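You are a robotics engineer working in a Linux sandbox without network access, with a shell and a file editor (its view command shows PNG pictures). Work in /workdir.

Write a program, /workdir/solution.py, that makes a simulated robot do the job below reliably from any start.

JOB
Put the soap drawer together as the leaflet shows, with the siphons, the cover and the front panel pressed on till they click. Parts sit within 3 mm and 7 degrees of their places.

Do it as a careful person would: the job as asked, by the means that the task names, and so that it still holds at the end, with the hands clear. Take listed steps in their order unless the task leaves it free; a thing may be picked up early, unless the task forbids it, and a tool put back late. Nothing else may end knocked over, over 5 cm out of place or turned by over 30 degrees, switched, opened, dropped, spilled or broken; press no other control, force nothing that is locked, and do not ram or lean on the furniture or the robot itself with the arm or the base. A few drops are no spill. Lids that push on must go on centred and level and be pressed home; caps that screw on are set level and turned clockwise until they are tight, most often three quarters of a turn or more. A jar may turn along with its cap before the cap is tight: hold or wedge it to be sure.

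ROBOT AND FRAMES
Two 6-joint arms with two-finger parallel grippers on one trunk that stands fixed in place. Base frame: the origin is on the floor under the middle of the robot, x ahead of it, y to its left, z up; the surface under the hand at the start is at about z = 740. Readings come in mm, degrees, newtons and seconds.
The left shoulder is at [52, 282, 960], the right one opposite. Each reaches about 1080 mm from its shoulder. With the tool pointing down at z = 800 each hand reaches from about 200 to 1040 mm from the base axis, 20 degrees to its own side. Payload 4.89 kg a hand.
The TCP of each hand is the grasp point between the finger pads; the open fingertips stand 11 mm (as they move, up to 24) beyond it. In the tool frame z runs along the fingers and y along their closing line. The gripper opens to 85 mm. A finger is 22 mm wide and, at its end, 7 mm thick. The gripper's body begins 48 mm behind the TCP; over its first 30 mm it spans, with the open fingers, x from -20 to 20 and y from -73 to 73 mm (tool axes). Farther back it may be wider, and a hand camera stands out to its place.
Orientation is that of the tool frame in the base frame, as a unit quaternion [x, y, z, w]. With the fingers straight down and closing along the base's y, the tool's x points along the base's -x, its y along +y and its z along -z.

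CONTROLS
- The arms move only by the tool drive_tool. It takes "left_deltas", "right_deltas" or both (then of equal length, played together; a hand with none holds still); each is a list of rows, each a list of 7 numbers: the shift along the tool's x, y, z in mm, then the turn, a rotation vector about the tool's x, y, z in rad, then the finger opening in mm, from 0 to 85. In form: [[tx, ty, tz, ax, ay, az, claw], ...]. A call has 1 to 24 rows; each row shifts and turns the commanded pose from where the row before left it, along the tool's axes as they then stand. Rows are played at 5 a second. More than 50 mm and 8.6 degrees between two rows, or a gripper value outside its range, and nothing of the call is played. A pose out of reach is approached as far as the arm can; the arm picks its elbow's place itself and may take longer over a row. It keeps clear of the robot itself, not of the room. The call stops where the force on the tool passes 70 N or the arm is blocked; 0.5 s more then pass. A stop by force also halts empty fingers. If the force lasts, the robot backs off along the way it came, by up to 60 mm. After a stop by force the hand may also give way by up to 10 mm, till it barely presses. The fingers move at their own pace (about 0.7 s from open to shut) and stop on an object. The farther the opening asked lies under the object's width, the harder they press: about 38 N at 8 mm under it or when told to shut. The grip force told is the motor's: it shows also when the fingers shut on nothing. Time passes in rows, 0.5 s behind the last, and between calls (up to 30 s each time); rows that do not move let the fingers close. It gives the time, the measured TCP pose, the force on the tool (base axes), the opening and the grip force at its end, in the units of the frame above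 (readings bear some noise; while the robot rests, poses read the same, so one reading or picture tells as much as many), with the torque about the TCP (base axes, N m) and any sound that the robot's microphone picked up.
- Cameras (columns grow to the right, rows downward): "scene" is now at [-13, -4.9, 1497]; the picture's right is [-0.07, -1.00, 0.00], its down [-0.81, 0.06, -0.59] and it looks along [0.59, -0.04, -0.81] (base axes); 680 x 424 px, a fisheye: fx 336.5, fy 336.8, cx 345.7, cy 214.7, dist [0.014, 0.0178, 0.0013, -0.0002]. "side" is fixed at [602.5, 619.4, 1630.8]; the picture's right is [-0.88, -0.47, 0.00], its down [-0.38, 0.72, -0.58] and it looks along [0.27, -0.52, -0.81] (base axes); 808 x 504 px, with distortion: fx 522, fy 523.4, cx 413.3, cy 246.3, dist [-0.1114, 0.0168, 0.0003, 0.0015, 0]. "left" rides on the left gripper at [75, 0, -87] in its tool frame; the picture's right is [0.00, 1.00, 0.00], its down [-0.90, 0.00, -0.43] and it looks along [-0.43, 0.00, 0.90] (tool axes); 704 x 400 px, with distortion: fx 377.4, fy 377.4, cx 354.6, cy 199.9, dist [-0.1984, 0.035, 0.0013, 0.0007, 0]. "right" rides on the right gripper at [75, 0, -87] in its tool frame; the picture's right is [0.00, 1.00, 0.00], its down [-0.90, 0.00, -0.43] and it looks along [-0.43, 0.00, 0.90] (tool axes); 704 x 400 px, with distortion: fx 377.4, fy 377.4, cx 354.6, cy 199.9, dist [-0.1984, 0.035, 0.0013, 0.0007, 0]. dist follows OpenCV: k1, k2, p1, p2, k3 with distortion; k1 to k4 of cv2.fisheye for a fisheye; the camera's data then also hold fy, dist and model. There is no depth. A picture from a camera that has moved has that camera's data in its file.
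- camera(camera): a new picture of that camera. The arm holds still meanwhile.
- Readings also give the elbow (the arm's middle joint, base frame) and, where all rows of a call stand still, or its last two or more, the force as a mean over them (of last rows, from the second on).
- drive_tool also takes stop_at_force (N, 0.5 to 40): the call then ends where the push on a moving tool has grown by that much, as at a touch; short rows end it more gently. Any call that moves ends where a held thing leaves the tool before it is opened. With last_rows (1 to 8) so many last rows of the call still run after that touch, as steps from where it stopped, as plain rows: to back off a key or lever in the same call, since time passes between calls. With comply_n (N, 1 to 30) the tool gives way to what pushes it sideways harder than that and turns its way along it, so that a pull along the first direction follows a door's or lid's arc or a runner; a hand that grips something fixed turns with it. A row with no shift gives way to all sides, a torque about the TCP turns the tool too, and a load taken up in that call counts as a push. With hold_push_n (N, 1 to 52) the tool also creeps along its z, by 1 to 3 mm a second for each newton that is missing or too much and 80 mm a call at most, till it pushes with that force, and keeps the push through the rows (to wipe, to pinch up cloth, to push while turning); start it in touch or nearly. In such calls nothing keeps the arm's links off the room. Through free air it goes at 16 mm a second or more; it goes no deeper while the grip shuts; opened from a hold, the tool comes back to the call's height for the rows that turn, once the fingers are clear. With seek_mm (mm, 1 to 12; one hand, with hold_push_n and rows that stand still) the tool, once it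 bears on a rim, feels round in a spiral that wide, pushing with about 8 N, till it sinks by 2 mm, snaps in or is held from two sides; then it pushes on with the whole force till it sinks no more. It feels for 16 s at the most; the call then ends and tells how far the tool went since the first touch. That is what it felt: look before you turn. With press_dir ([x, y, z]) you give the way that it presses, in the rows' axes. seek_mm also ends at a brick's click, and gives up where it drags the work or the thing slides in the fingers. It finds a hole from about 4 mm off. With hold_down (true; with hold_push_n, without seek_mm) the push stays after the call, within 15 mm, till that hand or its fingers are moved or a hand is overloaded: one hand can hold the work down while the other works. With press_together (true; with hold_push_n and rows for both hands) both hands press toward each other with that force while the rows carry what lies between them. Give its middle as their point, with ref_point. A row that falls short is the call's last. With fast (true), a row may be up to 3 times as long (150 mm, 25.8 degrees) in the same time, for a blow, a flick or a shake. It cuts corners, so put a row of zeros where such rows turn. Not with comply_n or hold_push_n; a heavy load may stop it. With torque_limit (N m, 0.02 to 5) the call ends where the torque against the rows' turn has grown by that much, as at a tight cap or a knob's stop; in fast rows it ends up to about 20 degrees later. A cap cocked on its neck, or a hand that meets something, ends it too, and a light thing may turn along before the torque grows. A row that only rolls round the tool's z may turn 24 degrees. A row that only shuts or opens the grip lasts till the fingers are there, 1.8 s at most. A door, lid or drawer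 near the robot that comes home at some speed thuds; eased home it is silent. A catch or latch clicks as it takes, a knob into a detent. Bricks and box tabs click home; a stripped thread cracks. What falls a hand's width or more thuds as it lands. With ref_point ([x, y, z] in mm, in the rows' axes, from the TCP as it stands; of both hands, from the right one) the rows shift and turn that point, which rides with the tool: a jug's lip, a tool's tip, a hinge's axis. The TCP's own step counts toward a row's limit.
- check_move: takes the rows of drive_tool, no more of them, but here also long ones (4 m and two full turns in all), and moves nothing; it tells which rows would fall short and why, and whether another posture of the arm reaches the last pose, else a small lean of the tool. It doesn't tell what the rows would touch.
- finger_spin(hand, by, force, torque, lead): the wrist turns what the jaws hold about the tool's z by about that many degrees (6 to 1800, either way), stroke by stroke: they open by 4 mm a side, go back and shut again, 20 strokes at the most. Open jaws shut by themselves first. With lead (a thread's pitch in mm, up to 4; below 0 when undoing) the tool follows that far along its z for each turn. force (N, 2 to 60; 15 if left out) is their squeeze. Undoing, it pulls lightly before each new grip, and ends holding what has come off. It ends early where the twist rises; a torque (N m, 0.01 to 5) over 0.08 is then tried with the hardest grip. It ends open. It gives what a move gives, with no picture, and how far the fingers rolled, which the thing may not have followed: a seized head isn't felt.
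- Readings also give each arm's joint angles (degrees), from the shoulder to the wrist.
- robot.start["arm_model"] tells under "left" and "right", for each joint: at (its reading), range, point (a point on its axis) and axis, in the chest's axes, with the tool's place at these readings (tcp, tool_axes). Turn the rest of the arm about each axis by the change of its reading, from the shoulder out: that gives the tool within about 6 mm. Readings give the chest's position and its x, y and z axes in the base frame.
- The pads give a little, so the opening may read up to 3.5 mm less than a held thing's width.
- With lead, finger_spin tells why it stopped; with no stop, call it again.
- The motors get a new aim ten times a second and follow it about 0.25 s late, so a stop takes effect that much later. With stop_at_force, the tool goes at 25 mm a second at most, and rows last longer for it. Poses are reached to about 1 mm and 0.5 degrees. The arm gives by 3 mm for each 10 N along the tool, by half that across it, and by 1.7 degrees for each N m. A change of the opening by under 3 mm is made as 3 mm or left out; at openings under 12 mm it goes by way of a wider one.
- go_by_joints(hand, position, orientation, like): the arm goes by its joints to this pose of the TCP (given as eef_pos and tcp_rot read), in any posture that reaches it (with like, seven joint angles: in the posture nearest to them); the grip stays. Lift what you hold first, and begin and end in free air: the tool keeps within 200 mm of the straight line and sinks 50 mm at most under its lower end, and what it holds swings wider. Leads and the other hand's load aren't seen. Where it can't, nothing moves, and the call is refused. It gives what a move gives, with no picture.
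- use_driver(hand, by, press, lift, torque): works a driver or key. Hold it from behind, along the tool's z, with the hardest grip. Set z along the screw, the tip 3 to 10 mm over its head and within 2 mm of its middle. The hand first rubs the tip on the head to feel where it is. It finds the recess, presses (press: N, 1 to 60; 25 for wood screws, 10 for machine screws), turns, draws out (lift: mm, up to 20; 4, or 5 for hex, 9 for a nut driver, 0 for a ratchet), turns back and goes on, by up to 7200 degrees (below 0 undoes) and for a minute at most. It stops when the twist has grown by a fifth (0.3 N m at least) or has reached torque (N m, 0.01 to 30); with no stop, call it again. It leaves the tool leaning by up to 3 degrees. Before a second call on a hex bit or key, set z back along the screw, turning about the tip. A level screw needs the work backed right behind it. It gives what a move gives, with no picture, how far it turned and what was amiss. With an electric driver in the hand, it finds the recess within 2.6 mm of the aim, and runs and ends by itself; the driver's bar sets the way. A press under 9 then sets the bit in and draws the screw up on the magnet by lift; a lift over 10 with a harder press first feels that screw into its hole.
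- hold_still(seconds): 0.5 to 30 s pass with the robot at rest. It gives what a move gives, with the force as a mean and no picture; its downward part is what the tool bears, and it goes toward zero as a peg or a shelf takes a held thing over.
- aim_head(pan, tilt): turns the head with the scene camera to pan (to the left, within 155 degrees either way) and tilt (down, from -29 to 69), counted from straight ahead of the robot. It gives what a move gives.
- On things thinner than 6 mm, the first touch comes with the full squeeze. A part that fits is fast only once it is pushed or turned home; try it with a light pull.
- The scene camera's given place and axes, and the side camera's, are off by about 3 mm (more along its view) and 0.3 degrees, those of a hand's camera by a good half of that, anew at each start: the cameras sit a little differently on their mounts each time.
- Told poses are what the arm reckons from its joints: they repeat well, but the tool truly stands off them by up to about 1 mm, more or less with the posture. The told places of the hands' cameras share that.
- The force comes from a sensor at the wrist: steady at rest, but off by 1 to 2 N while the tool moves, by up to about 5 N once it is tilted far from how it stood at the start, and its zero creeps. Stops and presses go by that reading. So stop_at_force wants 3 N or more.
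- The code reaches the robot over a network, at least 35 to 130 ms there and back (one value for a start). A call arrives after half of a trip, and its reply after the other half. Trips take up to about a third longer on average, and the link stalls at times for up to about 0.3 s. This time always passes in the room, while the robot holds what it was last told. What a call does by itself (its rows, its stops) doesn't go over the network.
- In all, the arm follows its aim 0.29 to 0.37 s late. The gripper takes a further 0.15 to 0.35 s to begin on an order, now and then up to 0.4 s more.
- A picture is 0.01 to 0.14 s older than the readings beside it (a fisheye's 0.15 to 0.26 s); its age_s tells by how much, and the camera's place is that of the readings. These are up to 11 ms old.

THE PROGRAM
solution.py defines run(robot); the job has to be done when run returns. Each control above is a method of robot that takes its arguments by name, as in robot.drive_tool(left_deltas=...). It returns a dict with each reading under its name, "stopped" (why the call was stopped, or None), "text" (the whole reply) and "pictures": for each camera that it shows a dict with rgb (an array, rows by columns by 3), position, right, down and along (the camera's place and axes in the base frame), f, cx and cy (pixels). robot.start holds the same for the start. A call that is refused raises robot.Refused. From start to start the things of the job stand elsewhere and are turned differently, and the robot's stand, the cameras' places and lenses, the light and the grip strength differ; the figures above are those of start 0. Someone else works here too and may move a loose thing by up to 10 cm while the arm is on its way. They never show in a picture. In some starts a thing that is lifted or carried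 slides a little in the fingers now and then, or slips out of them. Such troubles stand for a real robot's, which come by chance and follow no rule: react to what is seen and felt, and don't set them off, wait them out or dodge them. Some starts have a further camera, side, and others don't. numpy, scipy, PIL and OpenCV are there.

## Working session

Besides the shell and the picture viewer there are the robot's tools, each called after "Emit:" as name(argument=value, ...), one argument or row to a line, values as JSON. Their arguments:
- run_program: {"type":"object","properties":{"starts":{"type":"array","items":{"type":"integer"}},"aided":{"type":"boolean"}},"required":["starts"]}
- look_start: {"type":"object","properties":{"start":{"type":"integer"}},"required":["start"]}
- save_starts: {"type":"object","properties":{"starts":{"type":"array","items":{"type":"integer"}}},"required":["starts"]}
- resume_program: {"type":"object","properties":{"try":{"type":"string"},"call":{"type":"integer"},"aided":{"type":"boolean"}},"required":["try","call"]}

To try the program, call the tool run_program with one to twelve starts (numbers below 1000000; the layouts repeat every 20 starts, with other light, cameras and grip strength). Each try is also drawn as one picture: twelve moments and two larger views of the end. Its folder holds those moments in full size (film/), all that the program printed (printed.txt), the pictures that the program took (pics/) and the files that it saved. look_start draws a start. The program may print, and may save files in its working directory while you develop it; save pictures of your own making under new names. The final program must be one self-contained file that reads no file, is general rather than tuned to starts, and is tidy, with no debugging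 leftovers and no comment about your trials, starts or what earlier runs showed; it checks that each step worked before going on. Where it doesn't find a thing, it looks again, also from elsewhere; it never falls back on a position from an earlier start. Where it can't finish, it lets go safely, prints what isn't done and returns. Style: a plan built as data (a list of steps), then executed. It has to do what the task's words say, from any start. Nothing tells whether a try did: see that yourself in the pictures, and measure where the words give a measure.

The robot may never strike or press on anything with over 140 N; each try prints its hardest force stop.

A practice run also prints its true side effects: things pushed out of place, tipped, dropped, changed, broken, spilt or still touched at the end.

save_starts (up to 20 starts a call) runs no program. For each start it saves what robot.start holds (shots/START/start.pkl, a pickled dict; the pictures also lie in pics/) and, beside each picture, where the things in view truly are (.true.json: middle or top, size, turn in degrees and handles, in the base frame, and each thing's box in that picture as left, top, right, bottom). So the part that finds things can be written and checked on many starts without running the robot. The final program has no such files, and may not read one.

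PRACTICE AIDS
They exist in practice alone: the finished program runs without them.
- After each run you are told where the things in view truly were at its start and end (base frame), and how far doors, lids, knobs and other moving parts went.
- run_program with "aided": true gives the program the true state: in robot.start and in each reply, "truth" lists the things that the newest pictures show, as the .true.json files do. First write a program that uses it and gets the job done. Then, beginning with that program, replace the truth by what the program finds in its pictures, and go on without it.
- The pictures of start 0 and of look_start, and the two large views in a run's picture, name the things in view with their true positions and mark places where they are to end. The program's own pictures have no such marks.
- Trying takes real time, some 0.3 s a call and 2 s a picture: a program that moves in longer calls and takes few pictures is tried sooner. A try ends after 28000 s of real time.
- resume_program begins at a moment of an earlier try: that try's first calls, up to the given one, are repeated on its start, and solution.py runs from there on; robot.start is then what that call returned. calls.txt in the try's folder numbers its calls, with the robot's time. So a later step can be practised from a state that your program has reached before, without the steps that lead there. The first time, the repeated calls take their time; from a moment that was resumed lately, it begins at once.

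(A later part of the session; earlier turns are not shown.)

```bash
cd /workdir && cut -c1-230 runs/006_start5/log.txt | sed 's/stopped in row \([0-9]*\) ([a-z]* hand): the force on the tool changed.*co[a-z]*/STOP\1/' | grep -v "^  #.*gap [0-9.]* $"
```

```text
  #1 t2.5 l rows9 [499.8, 401.0, 1110.3] F [0.2, -0.7, -0.5] gap 85.1  left joints allow a turn about the tool's z of: [120.0, -220.0]
  #2 t7.5 r rows21 [500.2, -399.8, 1110.5] F [0.6, 1.5, -0.7] gap 85.1  right joints allow a turn about the tool's z of: [220.0, -120.0]
  #5 t13.5 l rows19 [639.4, 169.8, 1120.5] F [0.3, -0.1, 0.5] gap 85.1  left joints allow a turn about the tool's z of: [180.0, -160.0]
    fit#6 finger pads u0.75 d [ 0.5 -1.4  0.5 -0.   0.  -0. ] at [ 640.4  168.4 1129.3]
  #8 t16.2 l rows8 [699.6, 290.3, 1120.1] F [0.1, -0.2, 0.3] gap 85.1  left joints allow a turn about the tool's z of: [160.0, -180.0]
  #10 t19.9 l rows14 [499.7, 399.6, 1109.3] F [0.3, 0.0, 0.0] gap 85.1  left joints allow a turn about the tool's z of: [120.0, -220.0]
  #11 t24.4 r rows19 [639.8, -169.8, 1119.4] F [0.4, -0.3, -1.3] gap 85.1  right joints allow a turn about the tool's z of: [160.0, -180.0]
    fit#12 finger pads u0.83 d [ 0.4 -0.8  1.9  0.   0.  -0. ] at [ 640.6 -170.6 1126.8]
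  #14 t27.1 r rows8 [699.2, -289.9, 1120.1] F [0.0, 0.7, 0.0] gap 85.1  right joints allow a turn about the tool's z of: [180.0, -160.0]
  #16 t30.8 r rows14 [499.9, -400.1, 1110.7] F [0.2, 0.7, -0.3] gap 85.1  right joints allow a turn about the tool's z of: [220.0, -120.0]
  find leaflet u0.86 [947.8 135.7 875.7] tilt 63
  find drawer u0.81 [675.   87.9 768.7] tilt 0
    fit#16 drawer u0.76 d [-3.1  1.2 -0.8 -0.   0.  -0.2] at [671.8  88.5 767.9]
    fit#16 drawer u0.97 d [ 1.2  0.1  0.3  0.   0.  -0.1] at [676.1  88.2 769. ]
    fit#16 drawer u0.98 d [ 1.4 -0.6  0.1  0.  -0.  -0.1] at [676.5  87.6 768.9]
    fit#16 drawer u0.95 d [-0.7  1.1 -1.  -0.  -0.   0.2] at [674.1  88.8 767.7]
    fit#16 drawer u0.98 d [-1.8  1.1 -1.7 -0.  -0.   0.1] at [673.   88.6 767. ]
  find front panel u0.96 [570.8 -93.4 776.7] tilt 0
  find cover u0.96 [ 690.3 -140.6  752.6] tilt 0
  find slotted block u0.88 [804.9 245.6 751.7] tilt 1
  find flap u0.82 [804.2 245.6 772.3] tilt 1
  find blue siphon u0.89 [635.7 253.4 756.3] tilt 79
  find yellow siphon u0.96 [562.3 298.7 764. ] tilt 1
HANDLING drawer None
HANDLING flap ('left', 12, 'lean 0', 'cost 0.2', False)
  #17 t51.5 l rows2 [499.9, 399.5, 1109.3] F [-0.2, 0.0, 0.5] gap 23.9  left joints allow a turn about the tool's z of: [120.0, -220.0]
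  #18 t56.5 l rows21 [806.2, 244.9, 855.3] F [-0.6, 0.3, 0.3] gap 23.9  left joints allow a turn about the tool's z of: [190.0, -150.0]
    fit#19 flap u0.90 d [ 1.1 -0.4 -0.2 -0.3  0.2 -0.3] at [805.4 245.2 772.1]
  #20 t57.8 l rows2 [806.9, 244.9, 840.0] F [-0.3, 0.4, 0.9] gap 23.9  left joints allow a turn about the tool's z of: [190.0, -150.0]
  #21 t60.4 l rows9 ('stop_at_force', 6.0) [806.2, 244.9, 805.0] F [0.5, -0.4, 0.3] gap 23.9  left joints allow a turn about the tool's z of: [190.0, -150.0]
    fit#22 flap u0.84 d [ 0.2 -0.1  0.3 -0.  -0.1 -0.3] at [805.6 245.  772.4]
  #23 t62.3 l rows2 [806.2, 244.9, 805.1] F [0.2, -0.6, 0.4] gap 12.0  left joints allow a turn about the tool's z of: [190.0, -150.0]
  #24 t64.0 l rows5 [805.9, 245.0, 839.6] F [0.0, 0.6, -0.3] gap 12.0  left joints allow a turn about the tool's z of: [190.0, -150.0]
    fit#25 flap u0.90 d [-2.1 -0.3  2.1 -0.3 -1.6 -0.1] at [807.5 244.9 804.9]
  #26 t69.2 l rows21 [645.4, 56.2, 865.9] F [-0.1, -0.4, 0.2] gap 12.0  left joints allow a turn about the tool's z of: [110.0, -230.0]
    fit#27 flap u0.77 d [ 0.   1.6 -0.1 -0.1 -0.9  0.2] at [647.   54.6 831.3]
    fit#27 drawer u0.84 d [ 1.3 -0.2  1.4  0.   0.1 -0.1] at [676.3  87.7 770.1]
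  line_up goal [646.1  55.8 804.6] tool [645.4  56.2 865.9] aim [646.   56.4 865.8]
  #28 t70.6 l rows2 [645.7, 55.2, 863.0] F [0.9, -0.5, 0.4] gap 12.0  left joints allow a turn about the tool's z of: [110.0, -230.0]
  #29 t76.0 l rows23 ('stop_at_force', 6.0) [645.9, 55.6, 803.3] F [0.4, -0.6, 1.3] gap 12.0 STOP23 pose now l left joints allow a turn a
  let_go flap in drawer [-30.3 -27.7   1.2   0.1   0.2 179.8]
  #30 t77.5 l rows2 [645.9, 55.6, 803.3] F [0.5, -0.7, 0.8] gap 23.7  left joints allow a turn about the tool's z of: [110.0, -230.0]
  #31 t79.4 l rows6 [646.6, 53.8, 852.8] F [0.4, -0.2, 0.8] gap 23.7  left joints allow a turn about the tool's z of: [110.0, -230.0]
    fit#32 drawer u0.88 d [-0.8  1.1  0.1 -0.  -0.  -0.4] at [675.5  88.7 770.2]
    fit#32 flap u0.92 d [-0.3  0.7 -1.   0.8 -1.6 -1.1] at [647.2  55.6 769.1]
HANDLING blue siphon ('left', 14, 'lean 38', 'cost 9.2', array([660., 240., 740.,   0.,   0., 150.]))
  #33 t88.0 l rows2 [646.5, 53.7, 852.8] F [0.3, -0.3, 0.8] gap 26.9  left joints allow a turn about the tool's z of: [110.0, -230.0]
  #34 t92.8 l rows20 [698.0, 234.2, 809.3] F [2.7, -0.7, 3.9] gap 26.9  left joints allow a turn about the tool's z of: [160.0, -180.0]
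    fit#35 blue siphon u1.00 d [ 1.6 -0.3 -1.6 -0.4 -1.4 -0.2] at [637.3 253.1 754.7]
  #36 t94.1 l rows2 [688.7, 236.5, 798.6] F [2.6, -1.3, 3.5] gap 26.9  left joints allow a turn about the tool's z of: [160.0, -180.0]
  #37 t96.6 l rows9 ('stop_at_force', 6.0) [667.6, 243.0, 771.3] F [2.5, -0.3, 4.1] gap 26.9  left joints allow a turn about the tool's z of: [160.0, -180.0]
    fit#38 blue siphon u0.96 d [ 0.7 -0.1  0.8  0.2  0.5 -0.3] at [638.1 253.  755.5]
  #39 t98.3 l rows2 [667.7, 243.1, 771.4] F [2.9, -0.4, 4.2] gap 14.0  left joints allow a turn about the tool's z of: [160.0, -180.0]
  #40 t100.1 l rows5 [667.3, 243.2, 806.1] F [2.4, -0.4, 2.9] gap 14.0  left joints allow a turn about the tool's z of: [160.0, -180.0]
    fit#41 blue siphon u0.99 d [-0.3  0.1 -1.  -0.4  1.   0.5] at [637.8 252.6 790.5]
  #42 t106.0 l rows24 [657.9, 249.2, 844.1] F [-1.5, 1.8, -2.2] gap 14.0  left joints allow a turn about the tool's z of: [90.0, -260.0]
  #43 t107.1 l rows2 [657.8, 249.4, 831.1] F [-1.3, 1.5, -2.6] gap 14.0  left joints allow a turn about the tool's z of: [90.0, -260.0]
    fit#44 blue siphon u0.97 d [-0.8  0.8  0.6  0.  -0.3  0. ] at [661.2 239.4 797.7]
  #45 t108.5 l rows2 [656.6, 250.0, 826.2] F [-1.2, 1.4, -1.8] gap 14.0  left joints allow a turn about the tool's z of: [90.0, -260.0]
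  #46 t110.4 l rows6 ('stop_at_force', 6.0) [656.8, 249.9, 801.9] F [-0.6, 1.8, -2.6] gap 14.0  left joints allow a turn about the tool's z of: [90.0, -260.0]
  #47 t112.3 l rows13 ('stop_at_force', 3) [656.6, 250.0, 798.4] F [-1.5, 2.1, -1.1] gap 14.0 STOP7 pose now li left joints allow a turn 
  let_go blue siphon in drawer [ 13.7 152.   -0.9  -0.2   0.2 -84.5]
  #48 t113.9 l rows2 [656.6, 250.0, 798.4] F [-1.1, 1.6, -1.7] gap 26.5  left joints allow a turn about the tool's z of: [90.0, -260.0]
  #49 t115.8 l rows6 [648.0, 280.0, 837.8] F [-0.8, 1.5, -2.5] gap 26.5  left joints allow a turn about the tool's z of: [80.0, -260.0]
    fit#50 blue siphon u0.98 d [ 0.5 -1.4  1.   0.8 -0.  -0. ] at [660.5 238.7 764. ]
HANDLING blue siphon ('left', 14, 'lean 0', 'cost 1.7', False)
  #51 t121.0 l rows20 [660.3, 237.4, 846.7] F [-0.2, 0.4, 0.4] gap 26.5  left joints allow a turn about the tool's z of: [180.0, -170.0]
    fit#52 blue siphon u0.98 d [-0.3  1.4 -0.7 -1.   0.4  0.1] at [660.1 240.1 763.3]
  #53 t122.4 l rows2 [660.4, 240.5, 831.4] F [0.2, -0.4, 0.5] gap 26.5  left joints allow a turn about the tool's z of: [180.0, -170.0]
  #54 t124.9 l rows9 ('stop_at_force', 6.0) [660.6, 240.3, 796.7] F [0.4, 0.5, 0.8] gap 26.5  left joints allow a turn about the tool's z of: [180.0, -170.0]
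    fit#55 blue siphon u1.00 d [ 0.6 -0.1 -0.2  0.2 -0.  -0. ] at [660.8 240.  763.1]
  #56 t126.6 l rows2 [660.7, 240.4, 796.0] F [0.0, 0.3, 0.4] gap 14.0  left joints allow a turn about the tool's z of: [180.0, -170.0]
  #57 t128.4 l rows5 [660.9, 240.2, 831.1] F [-0.2, 0.2, 0.0] gap 14.0  left joints allow a turn about the tool's z of: [180.0, -170.0]
    fit#58 blue siphon u1.00 d [-0.9 -0.2  0.8 -0.1  0.6  0. ] at [661.5 240.  797.3]
  #59 t133.8 l rows22 [687.4, 119.2, 864.7] F [-0.1, -0.3, 0.7] gap 14.0  left joints allow a turn about the tool's z of: [80.0, -270.0]
    fit#60 blue siphon u0.93 d [ 1.   1.6 -1.7  0.2 -0.2 -0. ] at [688.8 118.6 832.7]
    fit#60 drawer u0.93 d [-0.  -0.6  0.   0.  -0.1  0.1] at [675.5  88.1 770.2]
  #61 t135.2 l rows2 [685.5, 118.4, 862.7] F [0.5, -0.1, 0.5] gap 14.0  left joints allow a turn about the tool's z of: [80.0, -270.0]
    fit#62 blue siphon u0.90 d [ 0.1  0.2 -0.2  0.1 -0.1 -0. ] at [687.1 117.8 830.9]
    fit#62 drawer u0.93 d [ 0.2  0.  -0.1 -0.  -0.  -0. ] at [675.6  88.2 770.1]
  line_up goal [685.2 118.3 805.4] tool [685.5 118.4 862.7] aim [685.3 118.3 862.8]
  #63 t136.6 l rows2 [685.3, 118.0, 858.8] F [-0.1, 0.6, 0.4] gap 14.0  left joints allow a turn about the tool's z of: [80.0, -270.0]
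  #64 t141.3 l rows21 ('stop_at_force', 6.0) [685.5, 118.2, 803.7] F [0.2, 0.5, 1.5] gap 14.0 STOP20 pose now l left joints allow a turn 
  #65 t143.3 l rows6 ('hold_push_n', 20.0) [686.0, 117.7, 803.4] F [-3.5, 0.9, 19.5] gap 14.0  left joints allow a turn about the tool's z of: [80.0, -270.0]
  #66 t145.2 l rows6 ('hold_push_n', 36.0) [685.7, 117.9, 801.3] F [-8.7, 1.5, 36.9] gap 14.0  left joints allow a turn about the tool's z of: [80.0, -270.0] heard: snap
  #67 t147.1 l rows6 ('hold_push_n', 52.0) [685.9, 117.8, 801.2] F [-12.7, 2.8, 51.3] gap 14.0  left joints allow a turn about the tool's z of: [80.0, -270.0]
  let_go blue siphon in drawer [ 20.8  27.    3.8  -0.2  -0.5 164.8]
  #68 t149.6 l rows2 [686.7, 117.6, 801.5] F [0.1, -0.1, 0.0] gap 26.5  left joints allow a turn about the tool's z of: [80.0, -270.0]
  #69 t151.5 l rows6 [685.1, 118.3, 827.6] F [0.2, 0.1, 0.4] gap 26.5  left joints allow a turn about the tool's z of: [80.0, -270.0]
    fit#70 drawer u0.92 d [ 1.1  0.8  0.1  0.  -0.   0. ] at [676.7  89.  770.2]
    fit#70 blue siphon u0.83 d [ 1.1  0.1 -1.8  0.9  0.3  0. ] at [687.9 118.  771.8]
HANDLING yellow siphon ('left', 14, 'lean 0', 'cost 1.8', False)
  #71 t156.7 l rows19 [562.6, 298.4, 847.9] F [0.1, -0.1, 0.3] gap 26.5  left joints allow a turn about the tool's z of: [160.0, -180.0]
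    fit#72 yellow siphon u0.97 d [ 2.5 -0.4 -0.  -0.1 -0.4  0. ] at [564.8 298.3 764. ]
  #73 t158.0 l rows2 [564.9, 298.3, 832.2] F [-0.7, 0.4, 0.5] gap 26.5  left joints allow a turn about the tool's z of: [160.0, -180.0]
  #74 t160.5 l rows9 ('stop_at_force', 6.0) [565.1, 298.1, 797.5] F [0.0, 0.6, 0.7] gap 26.5  left joints allow a turn about the tool's z of: [160.0, -180.0]
    fit#75 yellow siphon u1.00 d [ 0.4  0.1 -1.2  0.3  0.  -0. ] at [565.2 298.4 762.8]
  #76 t162.2 l rows2 [565.1, 298.1, 797.6] F [-0.3, 0.7, 1.1] gap 13.6  left joints allow a turn about the tool's z of: [160.0, -180.0]
  #77 t164.0 l rows5 [565.0, 298.5, 831.5] F [0.0, 0.5, 0.2] gap 13.6  left joints allow a turn about the tool's z of: [160.0, -180.0]
    fit#78 yellow siphon u0.98 d [-0.5 -0.7  1.8 -0.5  0.2  0. ] at [565.4 297.9 796.7]
  #79 t169.2 l rows21 [744.9, 127.4, 866.0] F [0.3, -0.3, 0.5] gap 13.6  left joints allow a turn about the tool's z of: [240.0, -100.0]
    fit#80 yellow siphon u1.00 d [ 1.2  0.1 -0.6 -0.1 -0.1  0. ] at [745.5 126.6 831.9]
    fit#80 drawer u0.97 d [-1.2  0.3 -0.4 -0.1  0.1 -0.1] at [675.5  89.2 769.8]
  line_up goal [745.1 129.7 807.5] tool [744.9 127.4 866. ] aim [745.2 128.1 865.8]
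  #81 t170.6 l rows2 [745.1, 129.6, 860.0] F [0.0, -0.1, 0.8] gap 13.6  left joints allow a turn about the tool's z of: [240.0, -100.0]
  #82 t175.5 l rows21 ('stop_at_force', 6.0) [745.6, 129.4, 805.8] F [-0.4, -0.1, 1.4] gap 13.6 STOP21 pose now l left joints allow a tur
  #83 t177.5 l rows6 ('hold_push_n', 20.0) [746.1, 129.5, 805.6] F [-4.1, 2.0, 19.3] gap 13.6  left joints allow a turn about the tool's z of: [240.0, -100.0]
  #84 t179.4 l rows6 ('hold_push_n', 36.0) [746.4, 129.9, 802.4] F [-6.4, 3.4, 35.0] gap 13.6  left joints allow a turn about the tool's z of: [240.0, -100.0]
  #85 t181.3 l rows6 ('hold_push_n', 52.0) [746.0, 130.0, 801.2] F [-11.0, 5.1, 52.1] gap 13.6  left joints allow a turn about the tool's z of: [240.0, -100.0] heard: snap
  let_go yellow siphon in drawer [ 80.6  27.9   1.7  -0.1  -0.6 135. ]
  #86 t183.8 l rows2 [746.9, 129.9, 801.3] F [0.2, 1.0, 0.2] gap 25.3  left joints allow a turn about the tool's z of: [240.0, -100.0]
  #87 t185.7 l rows6 [744.7, 129.4, 825.8] F [0.3, 0.0, 0.4] gap 25.5  left joints allow a turn about the tool's z of: [240.0, -100.0]
    fit#88 drawer u0.86 d [ 0.8 -0.2 -0.   0.   0.  -0. ] at [676.4  89.  769.7]
    fit#88 yellow siphon u0.69 d [ 1.6  0.6 -3.3  0.6 -0.9  0. ] at [747.  129.3 770. ]
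HANDLING cover ('left', 14, 'lean 0', 'cost 0.9', False)
  #89 t187.2 l rows2 [744.7, 129.4, 825.8] F [0.2, -0.2, 0.3] gap 25.5  left joints allow a turn about the tool's z of: [240.0, -100.0]
  #90 t192.6 l rows23 [690.3, -140.5, 826.3] F [0.0, 0.5, 0.2] gap 25.3  left joints allow a turn about the tool's z of: [150.0, -200.0]
    fit#91 cover u0.84 d [-0.2  0.4  1.7 -0.1  0.  -0.3] at [ 690.2 -140.2  754.3]
  #92 t193.9 l rows2 [690.3, -140.6, 813.1] F [0.0, 0.3, 0.6] gap 25.3  left joints allow a turn about the tool's z of: [140.0, -200.0]
  #93 t196.4 l rows9 ('stop_at_force', 6.0) [690.1, -140.4, 777.4] F [-0.1, 1.3, 0.5] gap 25.3  left joints allow a turn about the tool's z of: [140.0, -200.0]
    fit#94 cover u0.75 d [-0.2  0.4  0.4 -0.1 -0.2  0. ] at [ 689.9 -139.8  754.6]
  #95 t198.4 l rows2 [690.1, -140.4, 777.4] F [0.0, 1.1, 0.3] gap 14.0  left joints allow a turn about the tool's z of: [140.0, -200.0]
  #96 t200.1 l rows5 [690.1, -140.6, 812.8] F [0.0, 0.4, -0.8] gap 14.0  left joints allow a turn about the tool's z of: [140.0, -200.0]
    fit#97 cover u0.86 d [ 0.8  0.6 -0.3 -0.1 -0.8 -0.1] at [ 690.2 -139.6  789.6]
  #98 t205.9 l rows24 [718.9, 108.9, 890.6] F [-0.3, -0.1, 0.4] gap 14.0  left joints allow a turn about the tool's z of: [270.0, -70.0]
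  #99 t207.7 l rows5 [717.3, 125.3, 840.2] F [0.2, 0.3, -0.1] gap 14.0  left joints allow a turn about the tool's z of: [280.0, -60.0]
    fit#100 cover u0.77 d [ 1.7 -0.6 -0.1 -0.1 -0.2  0. ] at [717.8 122.6 817.1]
    fit#100 drawer u0.89 d [-0.  -0.5  0.3 -0.1  0.1  0. ] at [676.3  88.5 770. ]
  line_up goal [716.1 125.9 826. ] tool [717.3 125.3 840.2] aim [717.1 124.9 841.3]
  #101 t209.1 l rows2 [716.5, 126.3, 836.9] F [0.3, 1.2, 0.8] gap 14.0  left joints allow a turn about the tool's z of: [280.0, -60.0]
  #102 t211.0 l rows7 ('stop_at_force', 6.0) [716.6, 126.2, 828.4] F [-0.5, 0.6, 1.7] gap 14.0 STOP6 pose now li left joints allow a turn
  #103 t212.9 l rows6 ('hold_push_n', 20.0) [716.7, 125.6, 826.6] F [-4.0, 1.6, 19.8] gap 14.0  left joints allow a turn about the tool's z of: [280.0, -60.0] heard: snap
  #104 t214.9 l rows6 ('hold_push_n', 36.0) [716.7, 125.6, 826.5] F [-5.7, 2.9, 35.6] gap 14.0  left joints allow a turn about the tool's z of: [280.0, -60.0]
  #105 t216.8 l rows6 ('hold_push_n', 52.0) [716.6, 125.6, 824.7] F [-10.9, 4.5, 50.1] gap 14.0  left joints allow a turn about the tool's z of: [280.0, -60.0]
  let_go cover in drawer [50.1 26.9 47.7 -0.2 -0.5 -0.1]
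  #106 t219.3 l rows2 [717.3, 125.6, 824.4] F [-0.3, 0.5, -0.2] gap 25.5  left joints allow a turn about the tool's z of: [280.0, -60.0]
  #107 t221.2 l rows6 [715.7, 126.5, 849.7] F [-0.2, 0.1, -0.4] gap 25.5  left joints allow a turn about the tool's z of: [280.0, -60.0]
    fit#108 drawer u0.95 d [ 0.5  0.7 -0.1 -0.1  0.1  0.1] at [676.8  89.3 769.9]
    fit#108 cover u0.76 d [ 0.7  0.4  0.8  0.1  0.1 -0. ] at [717.2 123.6 803.7]
HANDLING front panel ('left', 23.6, 'lean 8', 'cost 3.3', False)
  #109 t223.0 l rows2 [715.7, 126.5, 849.6] F [0.2, 0.4, -0.4] gap 35.6  left joints allow a turn about the tool's z of: [280.0, -60.0]
  #110 t228.6 l rows24 [587.5, -66.9, 871.4] F [-0.1, 1.1, -0.2] gap 35.6  left joints allow a turn about the tool's z of: [140.0, -200.0]
  #111 t230.1 l rows4 [569.7, -85.4, 871.4] F [0.0, 0.8, 0.3] gap 35.6  left joints allow a turn about the tool's z of: [130.0, -220.0]
    fit#112 front panel u0.95 d [ 0.7  0.2  0.6 -0.2 -0.5 -0.3] at [571.5 -93.2 777.3]
  #113 t231.5 l rows2 [569.7, -86.3, 857.1] F [-0.4, 1.3, -0.4] gap 35.6  left joints allow a turn about the tool's z of: [130.0, -220.0]
  #114 t233.8 l rows8 ('stop_at_force', 6.0) [571.2, -91.0, 822.4] F [-0.6, 1.5, 0.0] gap 35.6  left joints allow a turn about the tool's z of: [130.0, -220.0]
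    fit#115 front panel u0.84 d [ 0.1  0.2  0.1 -0.2 -0.3  0. ] at [571.7 -93.  777.4]
  #116 t235.7 l rows2 [571.2, -90.9, 822.6] F [-1.0, 1.7, 0.3] gap 23.7  left joints allow a turn about the tool's z of: [130.0, -220.0]
  #117 t237.5 l rows5 [571.7, -91.1, 857.8] F [-0.1, 0.8, -1.4] gap 23.7  left joints allow a turn about the tool's z of: [130.0, -220.0]
    fit#118 front panel u0.87 d [ 0.   1.1 -0.9  0.7 -0.1 -0.1] at [573.  -92.9 813.2]
MISHAP the front panel does not sit in the fingers so that it can be placed
  #119 t239.8 l rows7 [571.2, -91.3, 907.8] F [0.4, 1.4, -1.5] gap 23.7  left joints allow a turn about the tool's z of: [130.0, -220.0]
cpu 31.042900146
```

View /workdir/runs/006_start5/film.png

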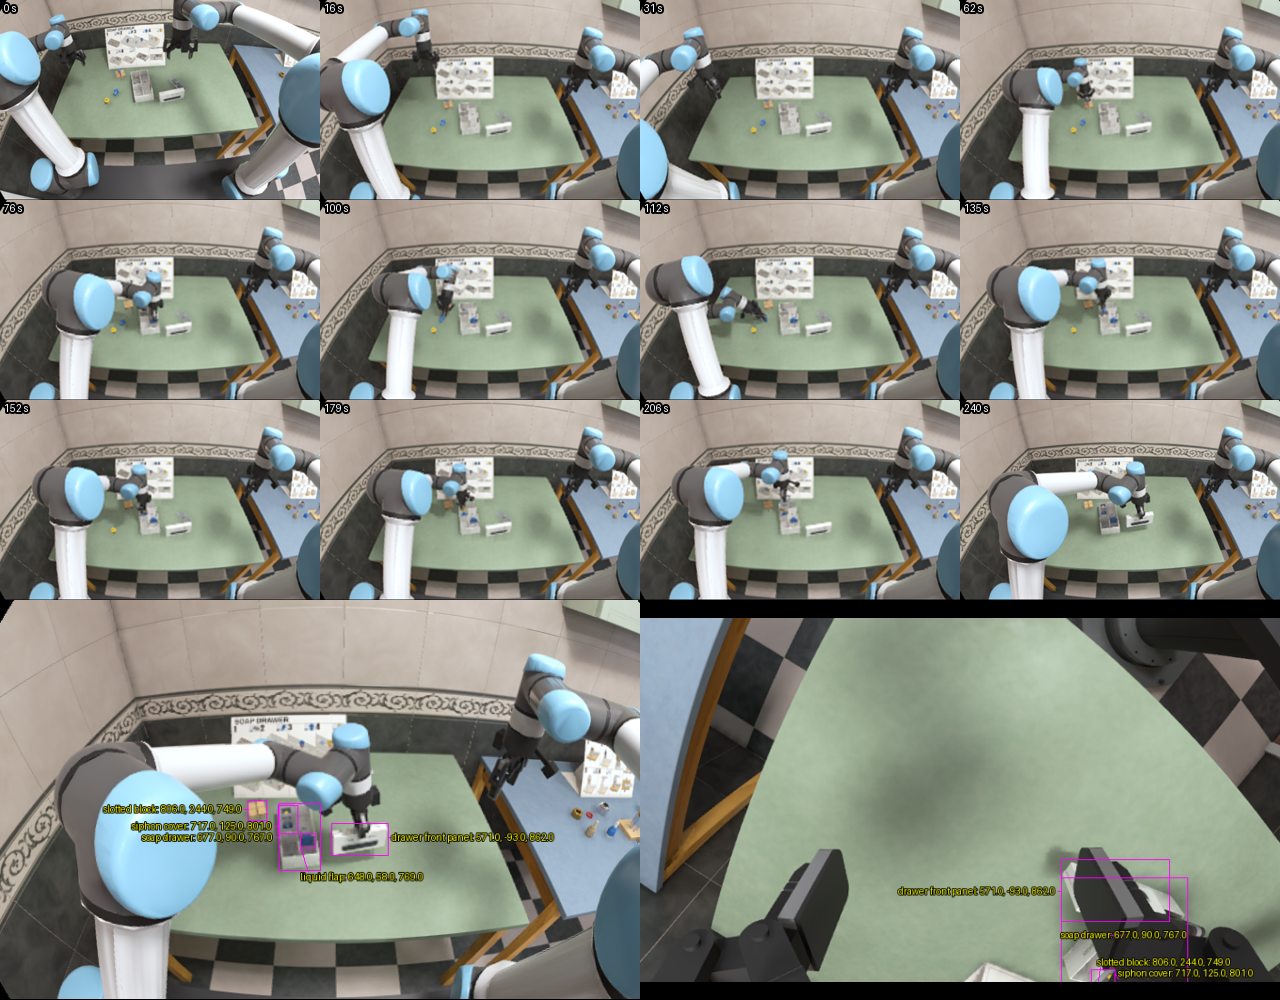

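```bash
cd /workdir && ls dev dev/src runs | head -80 && wc -l dev/src/*.py && cat dev/build.py && cat dev/devlog.py
```

```text
dev:
base0.py
build.py
dbg.py
devlog.py
e1.py
e2.py
e3.py
meas.py
mont.py
src
t_cam.py
t_col.py
t_find.py
t_fing.py
t_fing2.py
t_geo.py
t_geo2.py
t_geo3.py
t_geo4.py
t_plan.py
world0.pkl
world1.pkl
world10.pkl
world11.pkl
world12.pkl
world13.pkl
world14.pkl
world15.pkl
world16.pkl
world17.pkl
world18.pkl
world19.pkl
world2.pkl
world3.pkl
world4.pkl
world5.pkl
world6.pkl
world7.pkl
world8.pkl
world9.pkl

dev/src:
10_geometry.py
20_models.py
30_view.py
40_search.py
50_reach.py
60_arms.py
70_planner.py
80_job.py

runs:
002_start6
003_start6
004_start20
004_start21
004_start22
004_start23
004_start24
004_start25
004_start26
004_start27
004_start28
004_start29
005_start30
005_start31
005_start32
005_start33
005_start34
005_start35
005_start36
005_start37
005_start38
005_start39
006_start5
  154 dev/src/10_geometry.py
  136 dev/src/20_models.py
  174 dev/src/30_view.py
  121 dev/src/40_search.py
  116 dev/src/50_reach.py
  117 dev/src/60_arms.py
  177 dev/src/70_planner.py
  233 dev/src/80_job.py
 1228 total
import glob,sys,os
os.chdir('/workdir/dev')
s='\n\n\n'.join(open(f).read().strip('\n') for f in sorted(glob.glob('src/*.py')))+'\n'
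if 'final' not in sys.argv: s+=open('devlog.py').read()
for a in sys.argv[1:]:
    if a.endswith('.py'): s+=open(a).read()
compile(s,'solution.py','exec'); open('../solution.py','w').write(s); print(len(s.split('\n')),'lines')


# ---- development logging (not part of the final program) ----
import time as _time, pickle as _pickle
_LOG = open('log.txt', 'w'); _REC = []
np.set_printoptions(precision=1, suppress=True, linewidth=250)
def _log(*a): print(*a, file=_LOG, flush=True)
def _six(T): return np.r_[T[:3, 3], np.degrees(rotation_vector(T))]
_S = dict(n=0, job=None, last=None)
def _wrap(cls, name, after=None, before=None):
    f = getattr(cls, name)
    def g(self, *a, **k):
        if before: before(self, *a, **k)
        r = f(self, *a, **k)
        if after: after(self, r, *a, **k)
        return r
    setattr(cls, name, g)
def _call(self, r, control, **k):
    _S['n'] += 1
    if control != 'drive_tool': return
    h = 'left' if 'left_deltas' in k else 'right'
    extra = [l for l in r['text'].split('\n') if not l.startswith(('left_', 'right_', 'time_s', 'chest', 'head pan', 'stopped'))]
    o = {a: b for a, b in k.items() if 'deltas' not in a and a != 'press_dir'}
    _log(f"  #{_S['n']} t{r['time_s']} {h[0]} rows{len(k[h + '_deltas'])}", *o.items(), r[h + '_eef_pos'], 'F', r[h + '_force'], 'gap', r[h + '_finger_gap'], (r['stopped'] or '')[:110], *[e[:200] for e in extra])
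_wrap(Rig, 'call', _call)
def _view(self, v, camera, offset=0.0): v.tag = (_S['n'], camera); v.balls = np.vstack([a.balls() for a in self.arms])
_wrap(Rig, 'view', _view)
_fit0 = fit
def fit(thing, guess, views, frame, doubt, covers=(), reaches=(14, 6, 4, 4)):
    r = _fit0(thing, guess, views, frame, doubt, covers, reaches)
    if len(views) == 1:
        v = views[0]
        _log(f"    fit#{_S['n']} {thing.name} u{r.support:.2f} d", _six(inverse(frame) @ r.pose @ inverse(guess) @ frame), 'at', carry(r.pose, thing.shape.middle))
        if hasattr(v, 'tag'):
            nm = {id(t.shape): t.name for t in THINGS}
            _REC.append(dict(tag=v.tag, eye=v.eye, balls=v.balls, hue=v.table_hue, thing=thing.name, guess=guess, frame=frame, doubt=doubt, covers=[(nm.get(id(s)), T) for s, T in covers], reaches=reaches, pose=r.pose, support=r.support))
    return r
_wrap(Finder, 'find', lambda s, r, t, *a: _log('  find', t.name, f'u{r.support:.2f}', carry(r.pose, t.shape.middle), 'tilt %.0f' % angle_between(r.pose[:3, 2], Z)))
def _h(s, r, p):
    _log('HANDLING', getattr(p, 'name', 'drawer'), r and (r.arm.side, r.grasp.width, 'lean %.0f' % tilt_of(r.grasp.pose), 'cost %.1f' % r.grasp.cost, r.station is not None and _six(r.station)))
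_wrap(Bench, 'handling', _h); _wrap(Bench, 'drawer_handling', _h)
def _lu(s, r, arm, *a): _S['last'] = r; _log('  line_up goal', r[:3, 3], 'tool', arm.tool[:3, 3], 'aim', arm.aim[:3, 3])
_wrap(Job, 'line_up', _lu)
_wrap(Job, 'let_go', before=lambda s, arm, place: _log('  let_go', arm.held.name, 'in drawer', _six(inverse(s.bench.loose[DRAWER]) @ arm.tool @ arm.in_hand) if DRAWER in s.bench.loose else ''))
_wrap(Mishap, '__init__', before=lambda s, *a: _log('MISHAP', *a))
_run0 = run
def run(robot):
    t0 = _time.process_time()
    try: _run0(robot)
    finally:
        _pickle.dump(_REC, open('fits.pkl', 'wb')); _log('cpu', _time.process_time() - t0)
```

```bash
cd /workdir && cat dev/src/10_geometry.py dev/src/20_models.py
```

```text
import itertools
from dataclasses import dataclass, field

import cv2
import numpy as np
from scipy import ndimage
from scipy.spatial.transform import Rotation

# ----------------------------------------------------------------------------
# Poses (4 x 4 matrices, mm)
# ----------------------------------------------------------------------------

X, Y, Z = np.eye(3)
TABLE_Z = 740.0


def unit(v):
    return v / np.maximum(np.linalg.norm(v, axis=-1, keepdims=True), 1e-9)


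def pose(rotation, position):
    T = np.eye(4)
    T[:3, :3], T[:3, 3] = rotation, position
    return T


def shift(*position):
    return pose(np.eye(3), np.ravel(position))


def turn(axis, degrees):
    return pose(cv2.Rodrigues(unit(np.asarray(axis, float)) * np.radians(degrees))[0], 0)


def twist(d):
    """The pose given by a shift (mm) and a rotation vector (degrees)."""
    return pose(cv2.Rodrigues(np.radians(d[3:]))[0], d[:3])


def inverse(T):
    return pose(T[:3, :3].T, -T[:3, :3].T @ T[:3, 3])


def carry(T, points):
    return np.asarray(points) @ T[:3, :3].T + T[:3, 3]


def rotation_vector(T):
    return Rotation.from_matrix(T[:3, :3]).as_rotvec()


def angle_between(a, b):
    return float(np.degrees(np.arccos(np.clip(unit(a) @ unit(b), -1, 1))))


def turn_onto(a, b):
    """The smallest turn that takes direction a to direction b."""
    axis = np.cross(a, b)
    return turn(axis if np.linalg.norm(axis) > 1e-9 else X, angle_between(a, b))


def heading(v):
    return float(np.degrees(np.arctan2(v[1], v[0])))


def spread(low, high, step):
    """Middles of equal pieces, about one step long, that fill a range."""
    n = max(1, int(round((high - low) / step)))
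    return low + (np.arange(n) + 0.5) * (high - low) / n


class Shape:
    """A rigid body made of boxes (x0, x1, y0, y1, z0, z1) and of upright
    cylinders (x, y, radius, z0, z1)."""

    def __init__(self, boxes=(), cylinders=(), step=3.0):
        boxes = np.array(boxes, float).reshape(-1, 3, 2)
        self.low, self.high = boxes[..., 0], boxes[..., 1]
        self.cylinders = np.array(cylinders, float).reshape(-1, 5)
        self.step = step
        edges = np.array([*self._box_edges(), *self._round_edges()])
        point, a, b = edges.transpose(1, 0, 2)
        beside = [self.distance(point + 0.2 * d) for d in (a + b, a - b, b - a)]
        self.edges = edges[np.min(beside, axis=0) > 0.05]
        self.points = self.edges[:, 0]
        self.middle = (self.points.min(0) + self.points.max(0)) / 2
        self.radius = np.linalg.norm(self.points - self.middle, axis=1).max()

    def _box_edges(self):
        axes = np.eye(3)
        for ends in zip(self.low, self.high):
            for i, s, t in itertools.product(range(3), (0, 1), (0, 1)):
                j, k = (i + 1) % 3, (i + 2) % 3
                for v in spread(ends[0][i], ends[1][i], self.step):
                    point = v * axes[i] + ends[s][j] * axes[j] + ends[t][k] * axes[k]
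                    yield point, (2 * s - 1) * axes[j], (2 * t - 1) * axes[k]

    def _round_edges(self):
        for x, y, radius, z0, z1 in self.cylinders:
            for a in spread(0, 2 * np.pi, self.step / radius):
                out = np.array([np.cos(a), np.sin(a), 0])
                yield [x, y, z0] + radius * out, out, -Z
                yield [x, y, z1] + radius * out, out, Z

    def distance(self, points):
        """Signed distance of points from the body."""
        p = points[..., None, :]
        x, y, radius, z0, z1 = self.cylinders.T
        beyond_box = np.maximum(self.low - p, p - self.high)
        beyond_round = np.stack([np.hypot(p[..., 0] - x, p[..., 1] - y) - radius,
                                 np.maximum(z0 - p[..., 2], p[..., 2] - z1)], -1)
        each = [np.linalg.norm(np.maximum(d, 0), axis=-1) + np.minimum(d.max(-1), 0)
                for d in (beyond_box, beyond_round)]
        return np.concatenate(each, -1).min(-1)

    def cuts(self, starts, ends):
        """Which of the segments pass through the body."""
        p, d = starts[:, None], (ends - starts)[:, None] + 1e-9
        t0, t1 = (self.low - p) / d, (self.high - p) / d
        enter, leave = np.minimum(t0, t1).max(-1), np.maximum(t0, t1).min(-1)
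        hit = (np.maximum(enter, 0) < np.minimum(leave, 1)).any(-1)
        x, y, radius, z0, z1 = self.cylinders.T
        px, py, square = p[..., 0] - x, p[..., 1] - y, d[..., 0] ** 2 + d[..., 1] ** 2
        mid = -(px * d[..., 0] + py * d[..., 1]) / square
        half = np.sqrt(np.maximum(mid ** 2 - (px ** 2 + py ** 2 - radius ** 2) / square, 0))
        t0, t1 = (z0 - p[..., 2]) / d[..., 2], (z1 - p[..., 2]) / d[..., 2]
        enter = np.maximum(np.maximum(np.minimum(t0, t1), mid - half), 0)
        leave = np.minimum(np.minimum(np.maximum(t0, t1), mid + half), 1)
        return hit | (enter < leave).any(-1)

    def visible_edges(self, eye, up):
        """Edge points that an eye sees: each with its direction, the way into its
        visible face, and whether it borders a top face or lies on the outline."""
        point, a, b = self.edges.transpose(1, 0, 2)
        to_eye = unit(eye - point)
        sees_a, sees_b = (a * to_eye).sum(1) > 0, (b * to_eye).sum(1) > 0
        take_a = (sees_a & (~sees_b | (a @ up > b @ up)))[:, None]
        face, inward = np.where(take_a, a, b), -np.where(take_a, b, a)
        rows = [np.column_stack([point, np.cross(a, b), inward, a + b, face @ up > 0.6,
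                                 sees_a != sees_b])[sees_a | sees_b]]
        for x, y, radius, z0, z1 in self.cylinders:
            away = np.hypot(eye[0] - x, eye[1] - y)
            for side in (-1, 1) if away > 1.5 * radius else ():
                angle = np.arctan2(eye[1] - y, eye[0] - x) + side * np.arccos(radius / away)
                out = np.array([np.cos(angle), np.sin(angle), 0])
                rows.append([[*([x, y, z] + radius * out), *Z, *-out, *out, 0, 1]
                             for z in spread(z0, z1, self.step)])
        rows = np.vstack(rows)
        rows = rows[~self.cuts(rows[:, :3] + 0.3 * rows[:, 9:12], eye)]
        outside = rows[:, :3] + 0.3 * rows[:, 9:12]
        outline = (rows[:, 13] > 0) & ~self.cuts(outside, 4 * outside - 3 * eye)
        return rows[:, :3], rows[:, 3:6], rows[:, 6:9], rows[:, 12] > 0, outline


# ----------------------------------------------------------------------------
# The things of the job
# ----------------------------------------------------------------------------

UPRIGHT = np.eye(4)
HALF_TURNS = np.array([UPRIGHT, turn(Z, 180)])
ALL_ROUND = np.array([turn(Z, a) for a in range(0, 360, 15)])
TINTS = {"pale": (1, -2, 1), "blue": (-1, 0, 1), "yellow": (0.7, 0.3, -1),
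         "wood": (1, -0.7, -0.3), "dark": (0, -1, 0)}


@dataclass(eq=False)
class Grasp:
    pose: np.ndarray  # the tool in the thing's frame
    width: float
    cost: float


@dataclass(eq=False)
class Thing:
    name: str
    colour: str
    shape: Shape
    rests: list               # the ways it can lie, each a pose on a table top at the origin
    twins: np.ndarray = field(default_factory=lambda: UPRIGHT[None])  # its symmetries
    shading: float = 0.0      # weight of light and shade, beside colour, in finding its edges
    marks: tuple = ()         # (points, colour, weight): patches that tell its sides apart
    grasps: tuple = ()
    safe_rests: int = 1       # so many of the first rests are fit to set it down in
    seat: np.ndarray = None   # its place in the drawer
    entry: float = 0.0        # it is clear of the drawer this far above the seat
    clicks: bool = False


def fingertip(gap):
    """How far the fingertips stand beyond the TCP at an opening."""
    return np.sqrt(57.5 ** 2 - (gap / 2 - 5.5) ** 2) - 33


def resting(shape, rotation, height=0.0):
    points = carry(rotation, shape.points)
    return shift(*-carry(rotation, shape.middle)[:2], height - points[:, 2].min()) @ rotation


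def pinches(frame, width, floor, bite, leans, cost=0.0):
    """Grasps that close along a frame's y and lean from its z. The fingertips reach bite
    beyond its z axis, and their lowest corner stays at the height floor."""
    return [Grasp(frame
                  @ shift(0, 0, floor + bite * np.cos(np.radians(lean))
                          + 11 * abs(np.sin(np.radians(lean))))
                  @ turn(Y, 180 + lean) @ shift(0, 0, bite - fingertip(width)), width, cost)
            for lean in sorted({sign * lean for lean in leans for sign in (-1, 1)})]


def patch(xs, ys, zs):
    return np.array(list(itertools.product(xs, ys, zs)), float)


SMALL_LEANS = (0, 8, 15, 22, 30, 38, 45)


def make_drawer():
    walls = [(-110, 110, -56, 56, 0, 2.5), (-110, 110, -56, -53.5, 0, 55),
             (-110, 110, 53.5, 56, 0, 55), (-110, 110, -1.25, 1.25, 0, 55),
             (-110, -107.5, -56, 56, 0, 55), (107.5, 110, -56, 56, 0, 55),
             (-11.25, -8.75, 0, 56, 0, 55), (48.75, 51.25, 0, 56, 0, 35)]
    ribs = [(x, x + 3.5, y, y + 5, 0, 46) for x in (-36, -27.5) for y in (-53.5, -6.25)]
    rail = [(110, 114, -12, 12, 0, 45), (114, 118, -22, 22, 0, 45), (115, 117, -19, 19, 45, 52)]
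    shape = Shape(walls + ribs + rail, [(20, 27.4, 6, 0, 35), (79.5, 27.4, 4.5, 0, 35)])
    return Thing("drawer", "pale", shape, [UPRIGHT], shading=1.0,
                 grasps=[grasp for x in (-60, 15, 70) for flip in HALF_TURNS
                         for grasp in pinches(shift(x, 0, 0) @ flip, 2.5, 38, 14, SMALL_LEANS,
                                              abs(x) / 60)])


def make_flap():
    shape = Shape([(-2, 2, -25, 25, 0, 38), (-6, 6, -12, 12, 38, 50)], step=1.5)
    rests = [resting(shape, turn(Y, 84)), resting(shape, UPRIGHT, 6)]
    return Thing("flap", "blue", shape, rests, HALF_TURNS, shading=0.2,
                 grasps=pinches(turn(Z, 90), 12, 33, 12, SMALL_LEANS)
                 + pinches(UPRIGHT, 24, 39.5, 10, (*SMALL_LEANS, 55), 2.0),
                 seat=shift(-30, -27.4, 2.5), entry=52.5)


def make_siphon(colour, radius, post_x):
    shape = Shape(cylinders=[(0, 0, radius, 0, 27), (0, 0, 16, 27, 30), (0, 0, 7, 30, 46)],
                  step=1.5)
    lying = 90 - np.degrees(np.arctan2(16 - radius, 27))
    rests = [resting(shape, turn(Y, a)) for a in (0, lying, 119, 180)]
    return Thing(colour + " siphon", colour, shape, rests, ALL_ROUND,
                 grasps=pinches(UPRIGHT, 14, 31.5, 9, (*SMALL_LEANS, 52, 60, 68, 76, 90))
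                 + pinches(turn(Y, 180), 2 * radius, -25, 6, (45, 60, 75, 90), 0.5),
                 safe_rests=2, seat=shift(post_x, 27.4, 8), entry=47, clicks=True)


def make_cover():
    shape = Shape([(-60.5, 60.5, 16, 28.5, 6, 9), (-60.5, 60.5, -28.5, -16, 6, 9),
                   (-60.5, -47, -16, 16, 6, 9), (47, 60.5, -16, 16, 6, 9),
                   (-16, 16, -16, 16, 6, 9), (-7, 7, -15, 15, 9, 23),
                   (-56, 56, 22.5, 25, 0, 6), (-56, 56, -25, -22.5, 0, 6)], step=2)
    return Thing("cover", "pale", shape, [UPRIGHT], HALF_TURNS, shading=0.3,
                 grasps=pinches(turn(Z, 90), 14, 10.5, 10, SMALL_LEANS)
                 + pinches(UPRIGHT, 30, 10.5, 10, SMALL_LEANS, 1.0),
                 seat=shift(49.4, 27.4, 49), entry=6, clicks=True)


def make_panel():
    shape = Shape([(-11.8, 11.8, -75, 75, 0, 72)], step=2.5)
    rests = [resting(shape, r) for r in (UPRIGHT, turn(X, 90), turn(X, -90), turn(Y, -90),
                                         turn(Y, 90), turn(X, 180))]
    grasps = []
    for flip in turn(Z, 90) @ HALF_TURNS:
        grasps += pinches(flip, 23.6, 56, 11, SMALL_LEANS[:5])
        grasps += pinches(flip, 23.6, 40, 16, (0, 20, 35, 45, 55))
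        for flat, along in itertools.product(rests[3:5], (-30, 0, 30)):
            grasps += pinches(inverse(flat) @ flip @ shift(along, 0, 0), 72, 3, 8,
                              (0, 20, 35, 45, 55), abs(along) / 100)
    across = range(-44, 45, 4)
    marks = [(patch([12.2], across, (15, 20, 25)), "dark", 1.0),
             (patch([12.2], across, (42, 65)), "dark", -0.6),
             (patch([-12.2], (-44, -36, -28, 28, 36, 44), (20, 52)), "dark", -0.4)]
    return Thing("front panel", "pale", shape, rests, shading=1.0, marks=marks, grasps=grasps,
                 safe_rests=5, seat=shift(122.4, 0, 2), entry=53, clicks=True)


DRAWER, FLAP, COVER, PANEL = make_drawer(), make_flap(), make_cover(), make_panel()
BLUE_SIPHON, YELLOW_SIPHON = make_siphon("blue", 10.2, 20), make_siphon("yellow", 8.8, 79.5)
BLOCK = Thing("slotted block", "wood",
              Shape([(-30, -3, -35, 35, 0, 18), (3, 30, -35, 35, 0, 18), (-3, 3, -35, 35, 0, 6)]),
              [UPRIGHT], HALF_TURNS)
LEAFLET = Thing("leaflet", "pale", Shape([(-210, 210, -148, 148, -3, 0)], step=8),
                [shift(0, 0, 133) @ turn(X, 63)], shading=1.0)
OPEN_PADS = Thing("finger pads", "dark",
                  Shape([(-9.6, 9.6, 42, 45.1, -28, 9.3), (-9.6, 9.6, -45.1, -42, -28, 9.3)], step=1),
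                  [])
THINGS = (LEAFLET, DRAWER, PANEL, COVER, BLOCK, FLAP, BLUE_SIPHON, YELLOW_SIPHON)
```

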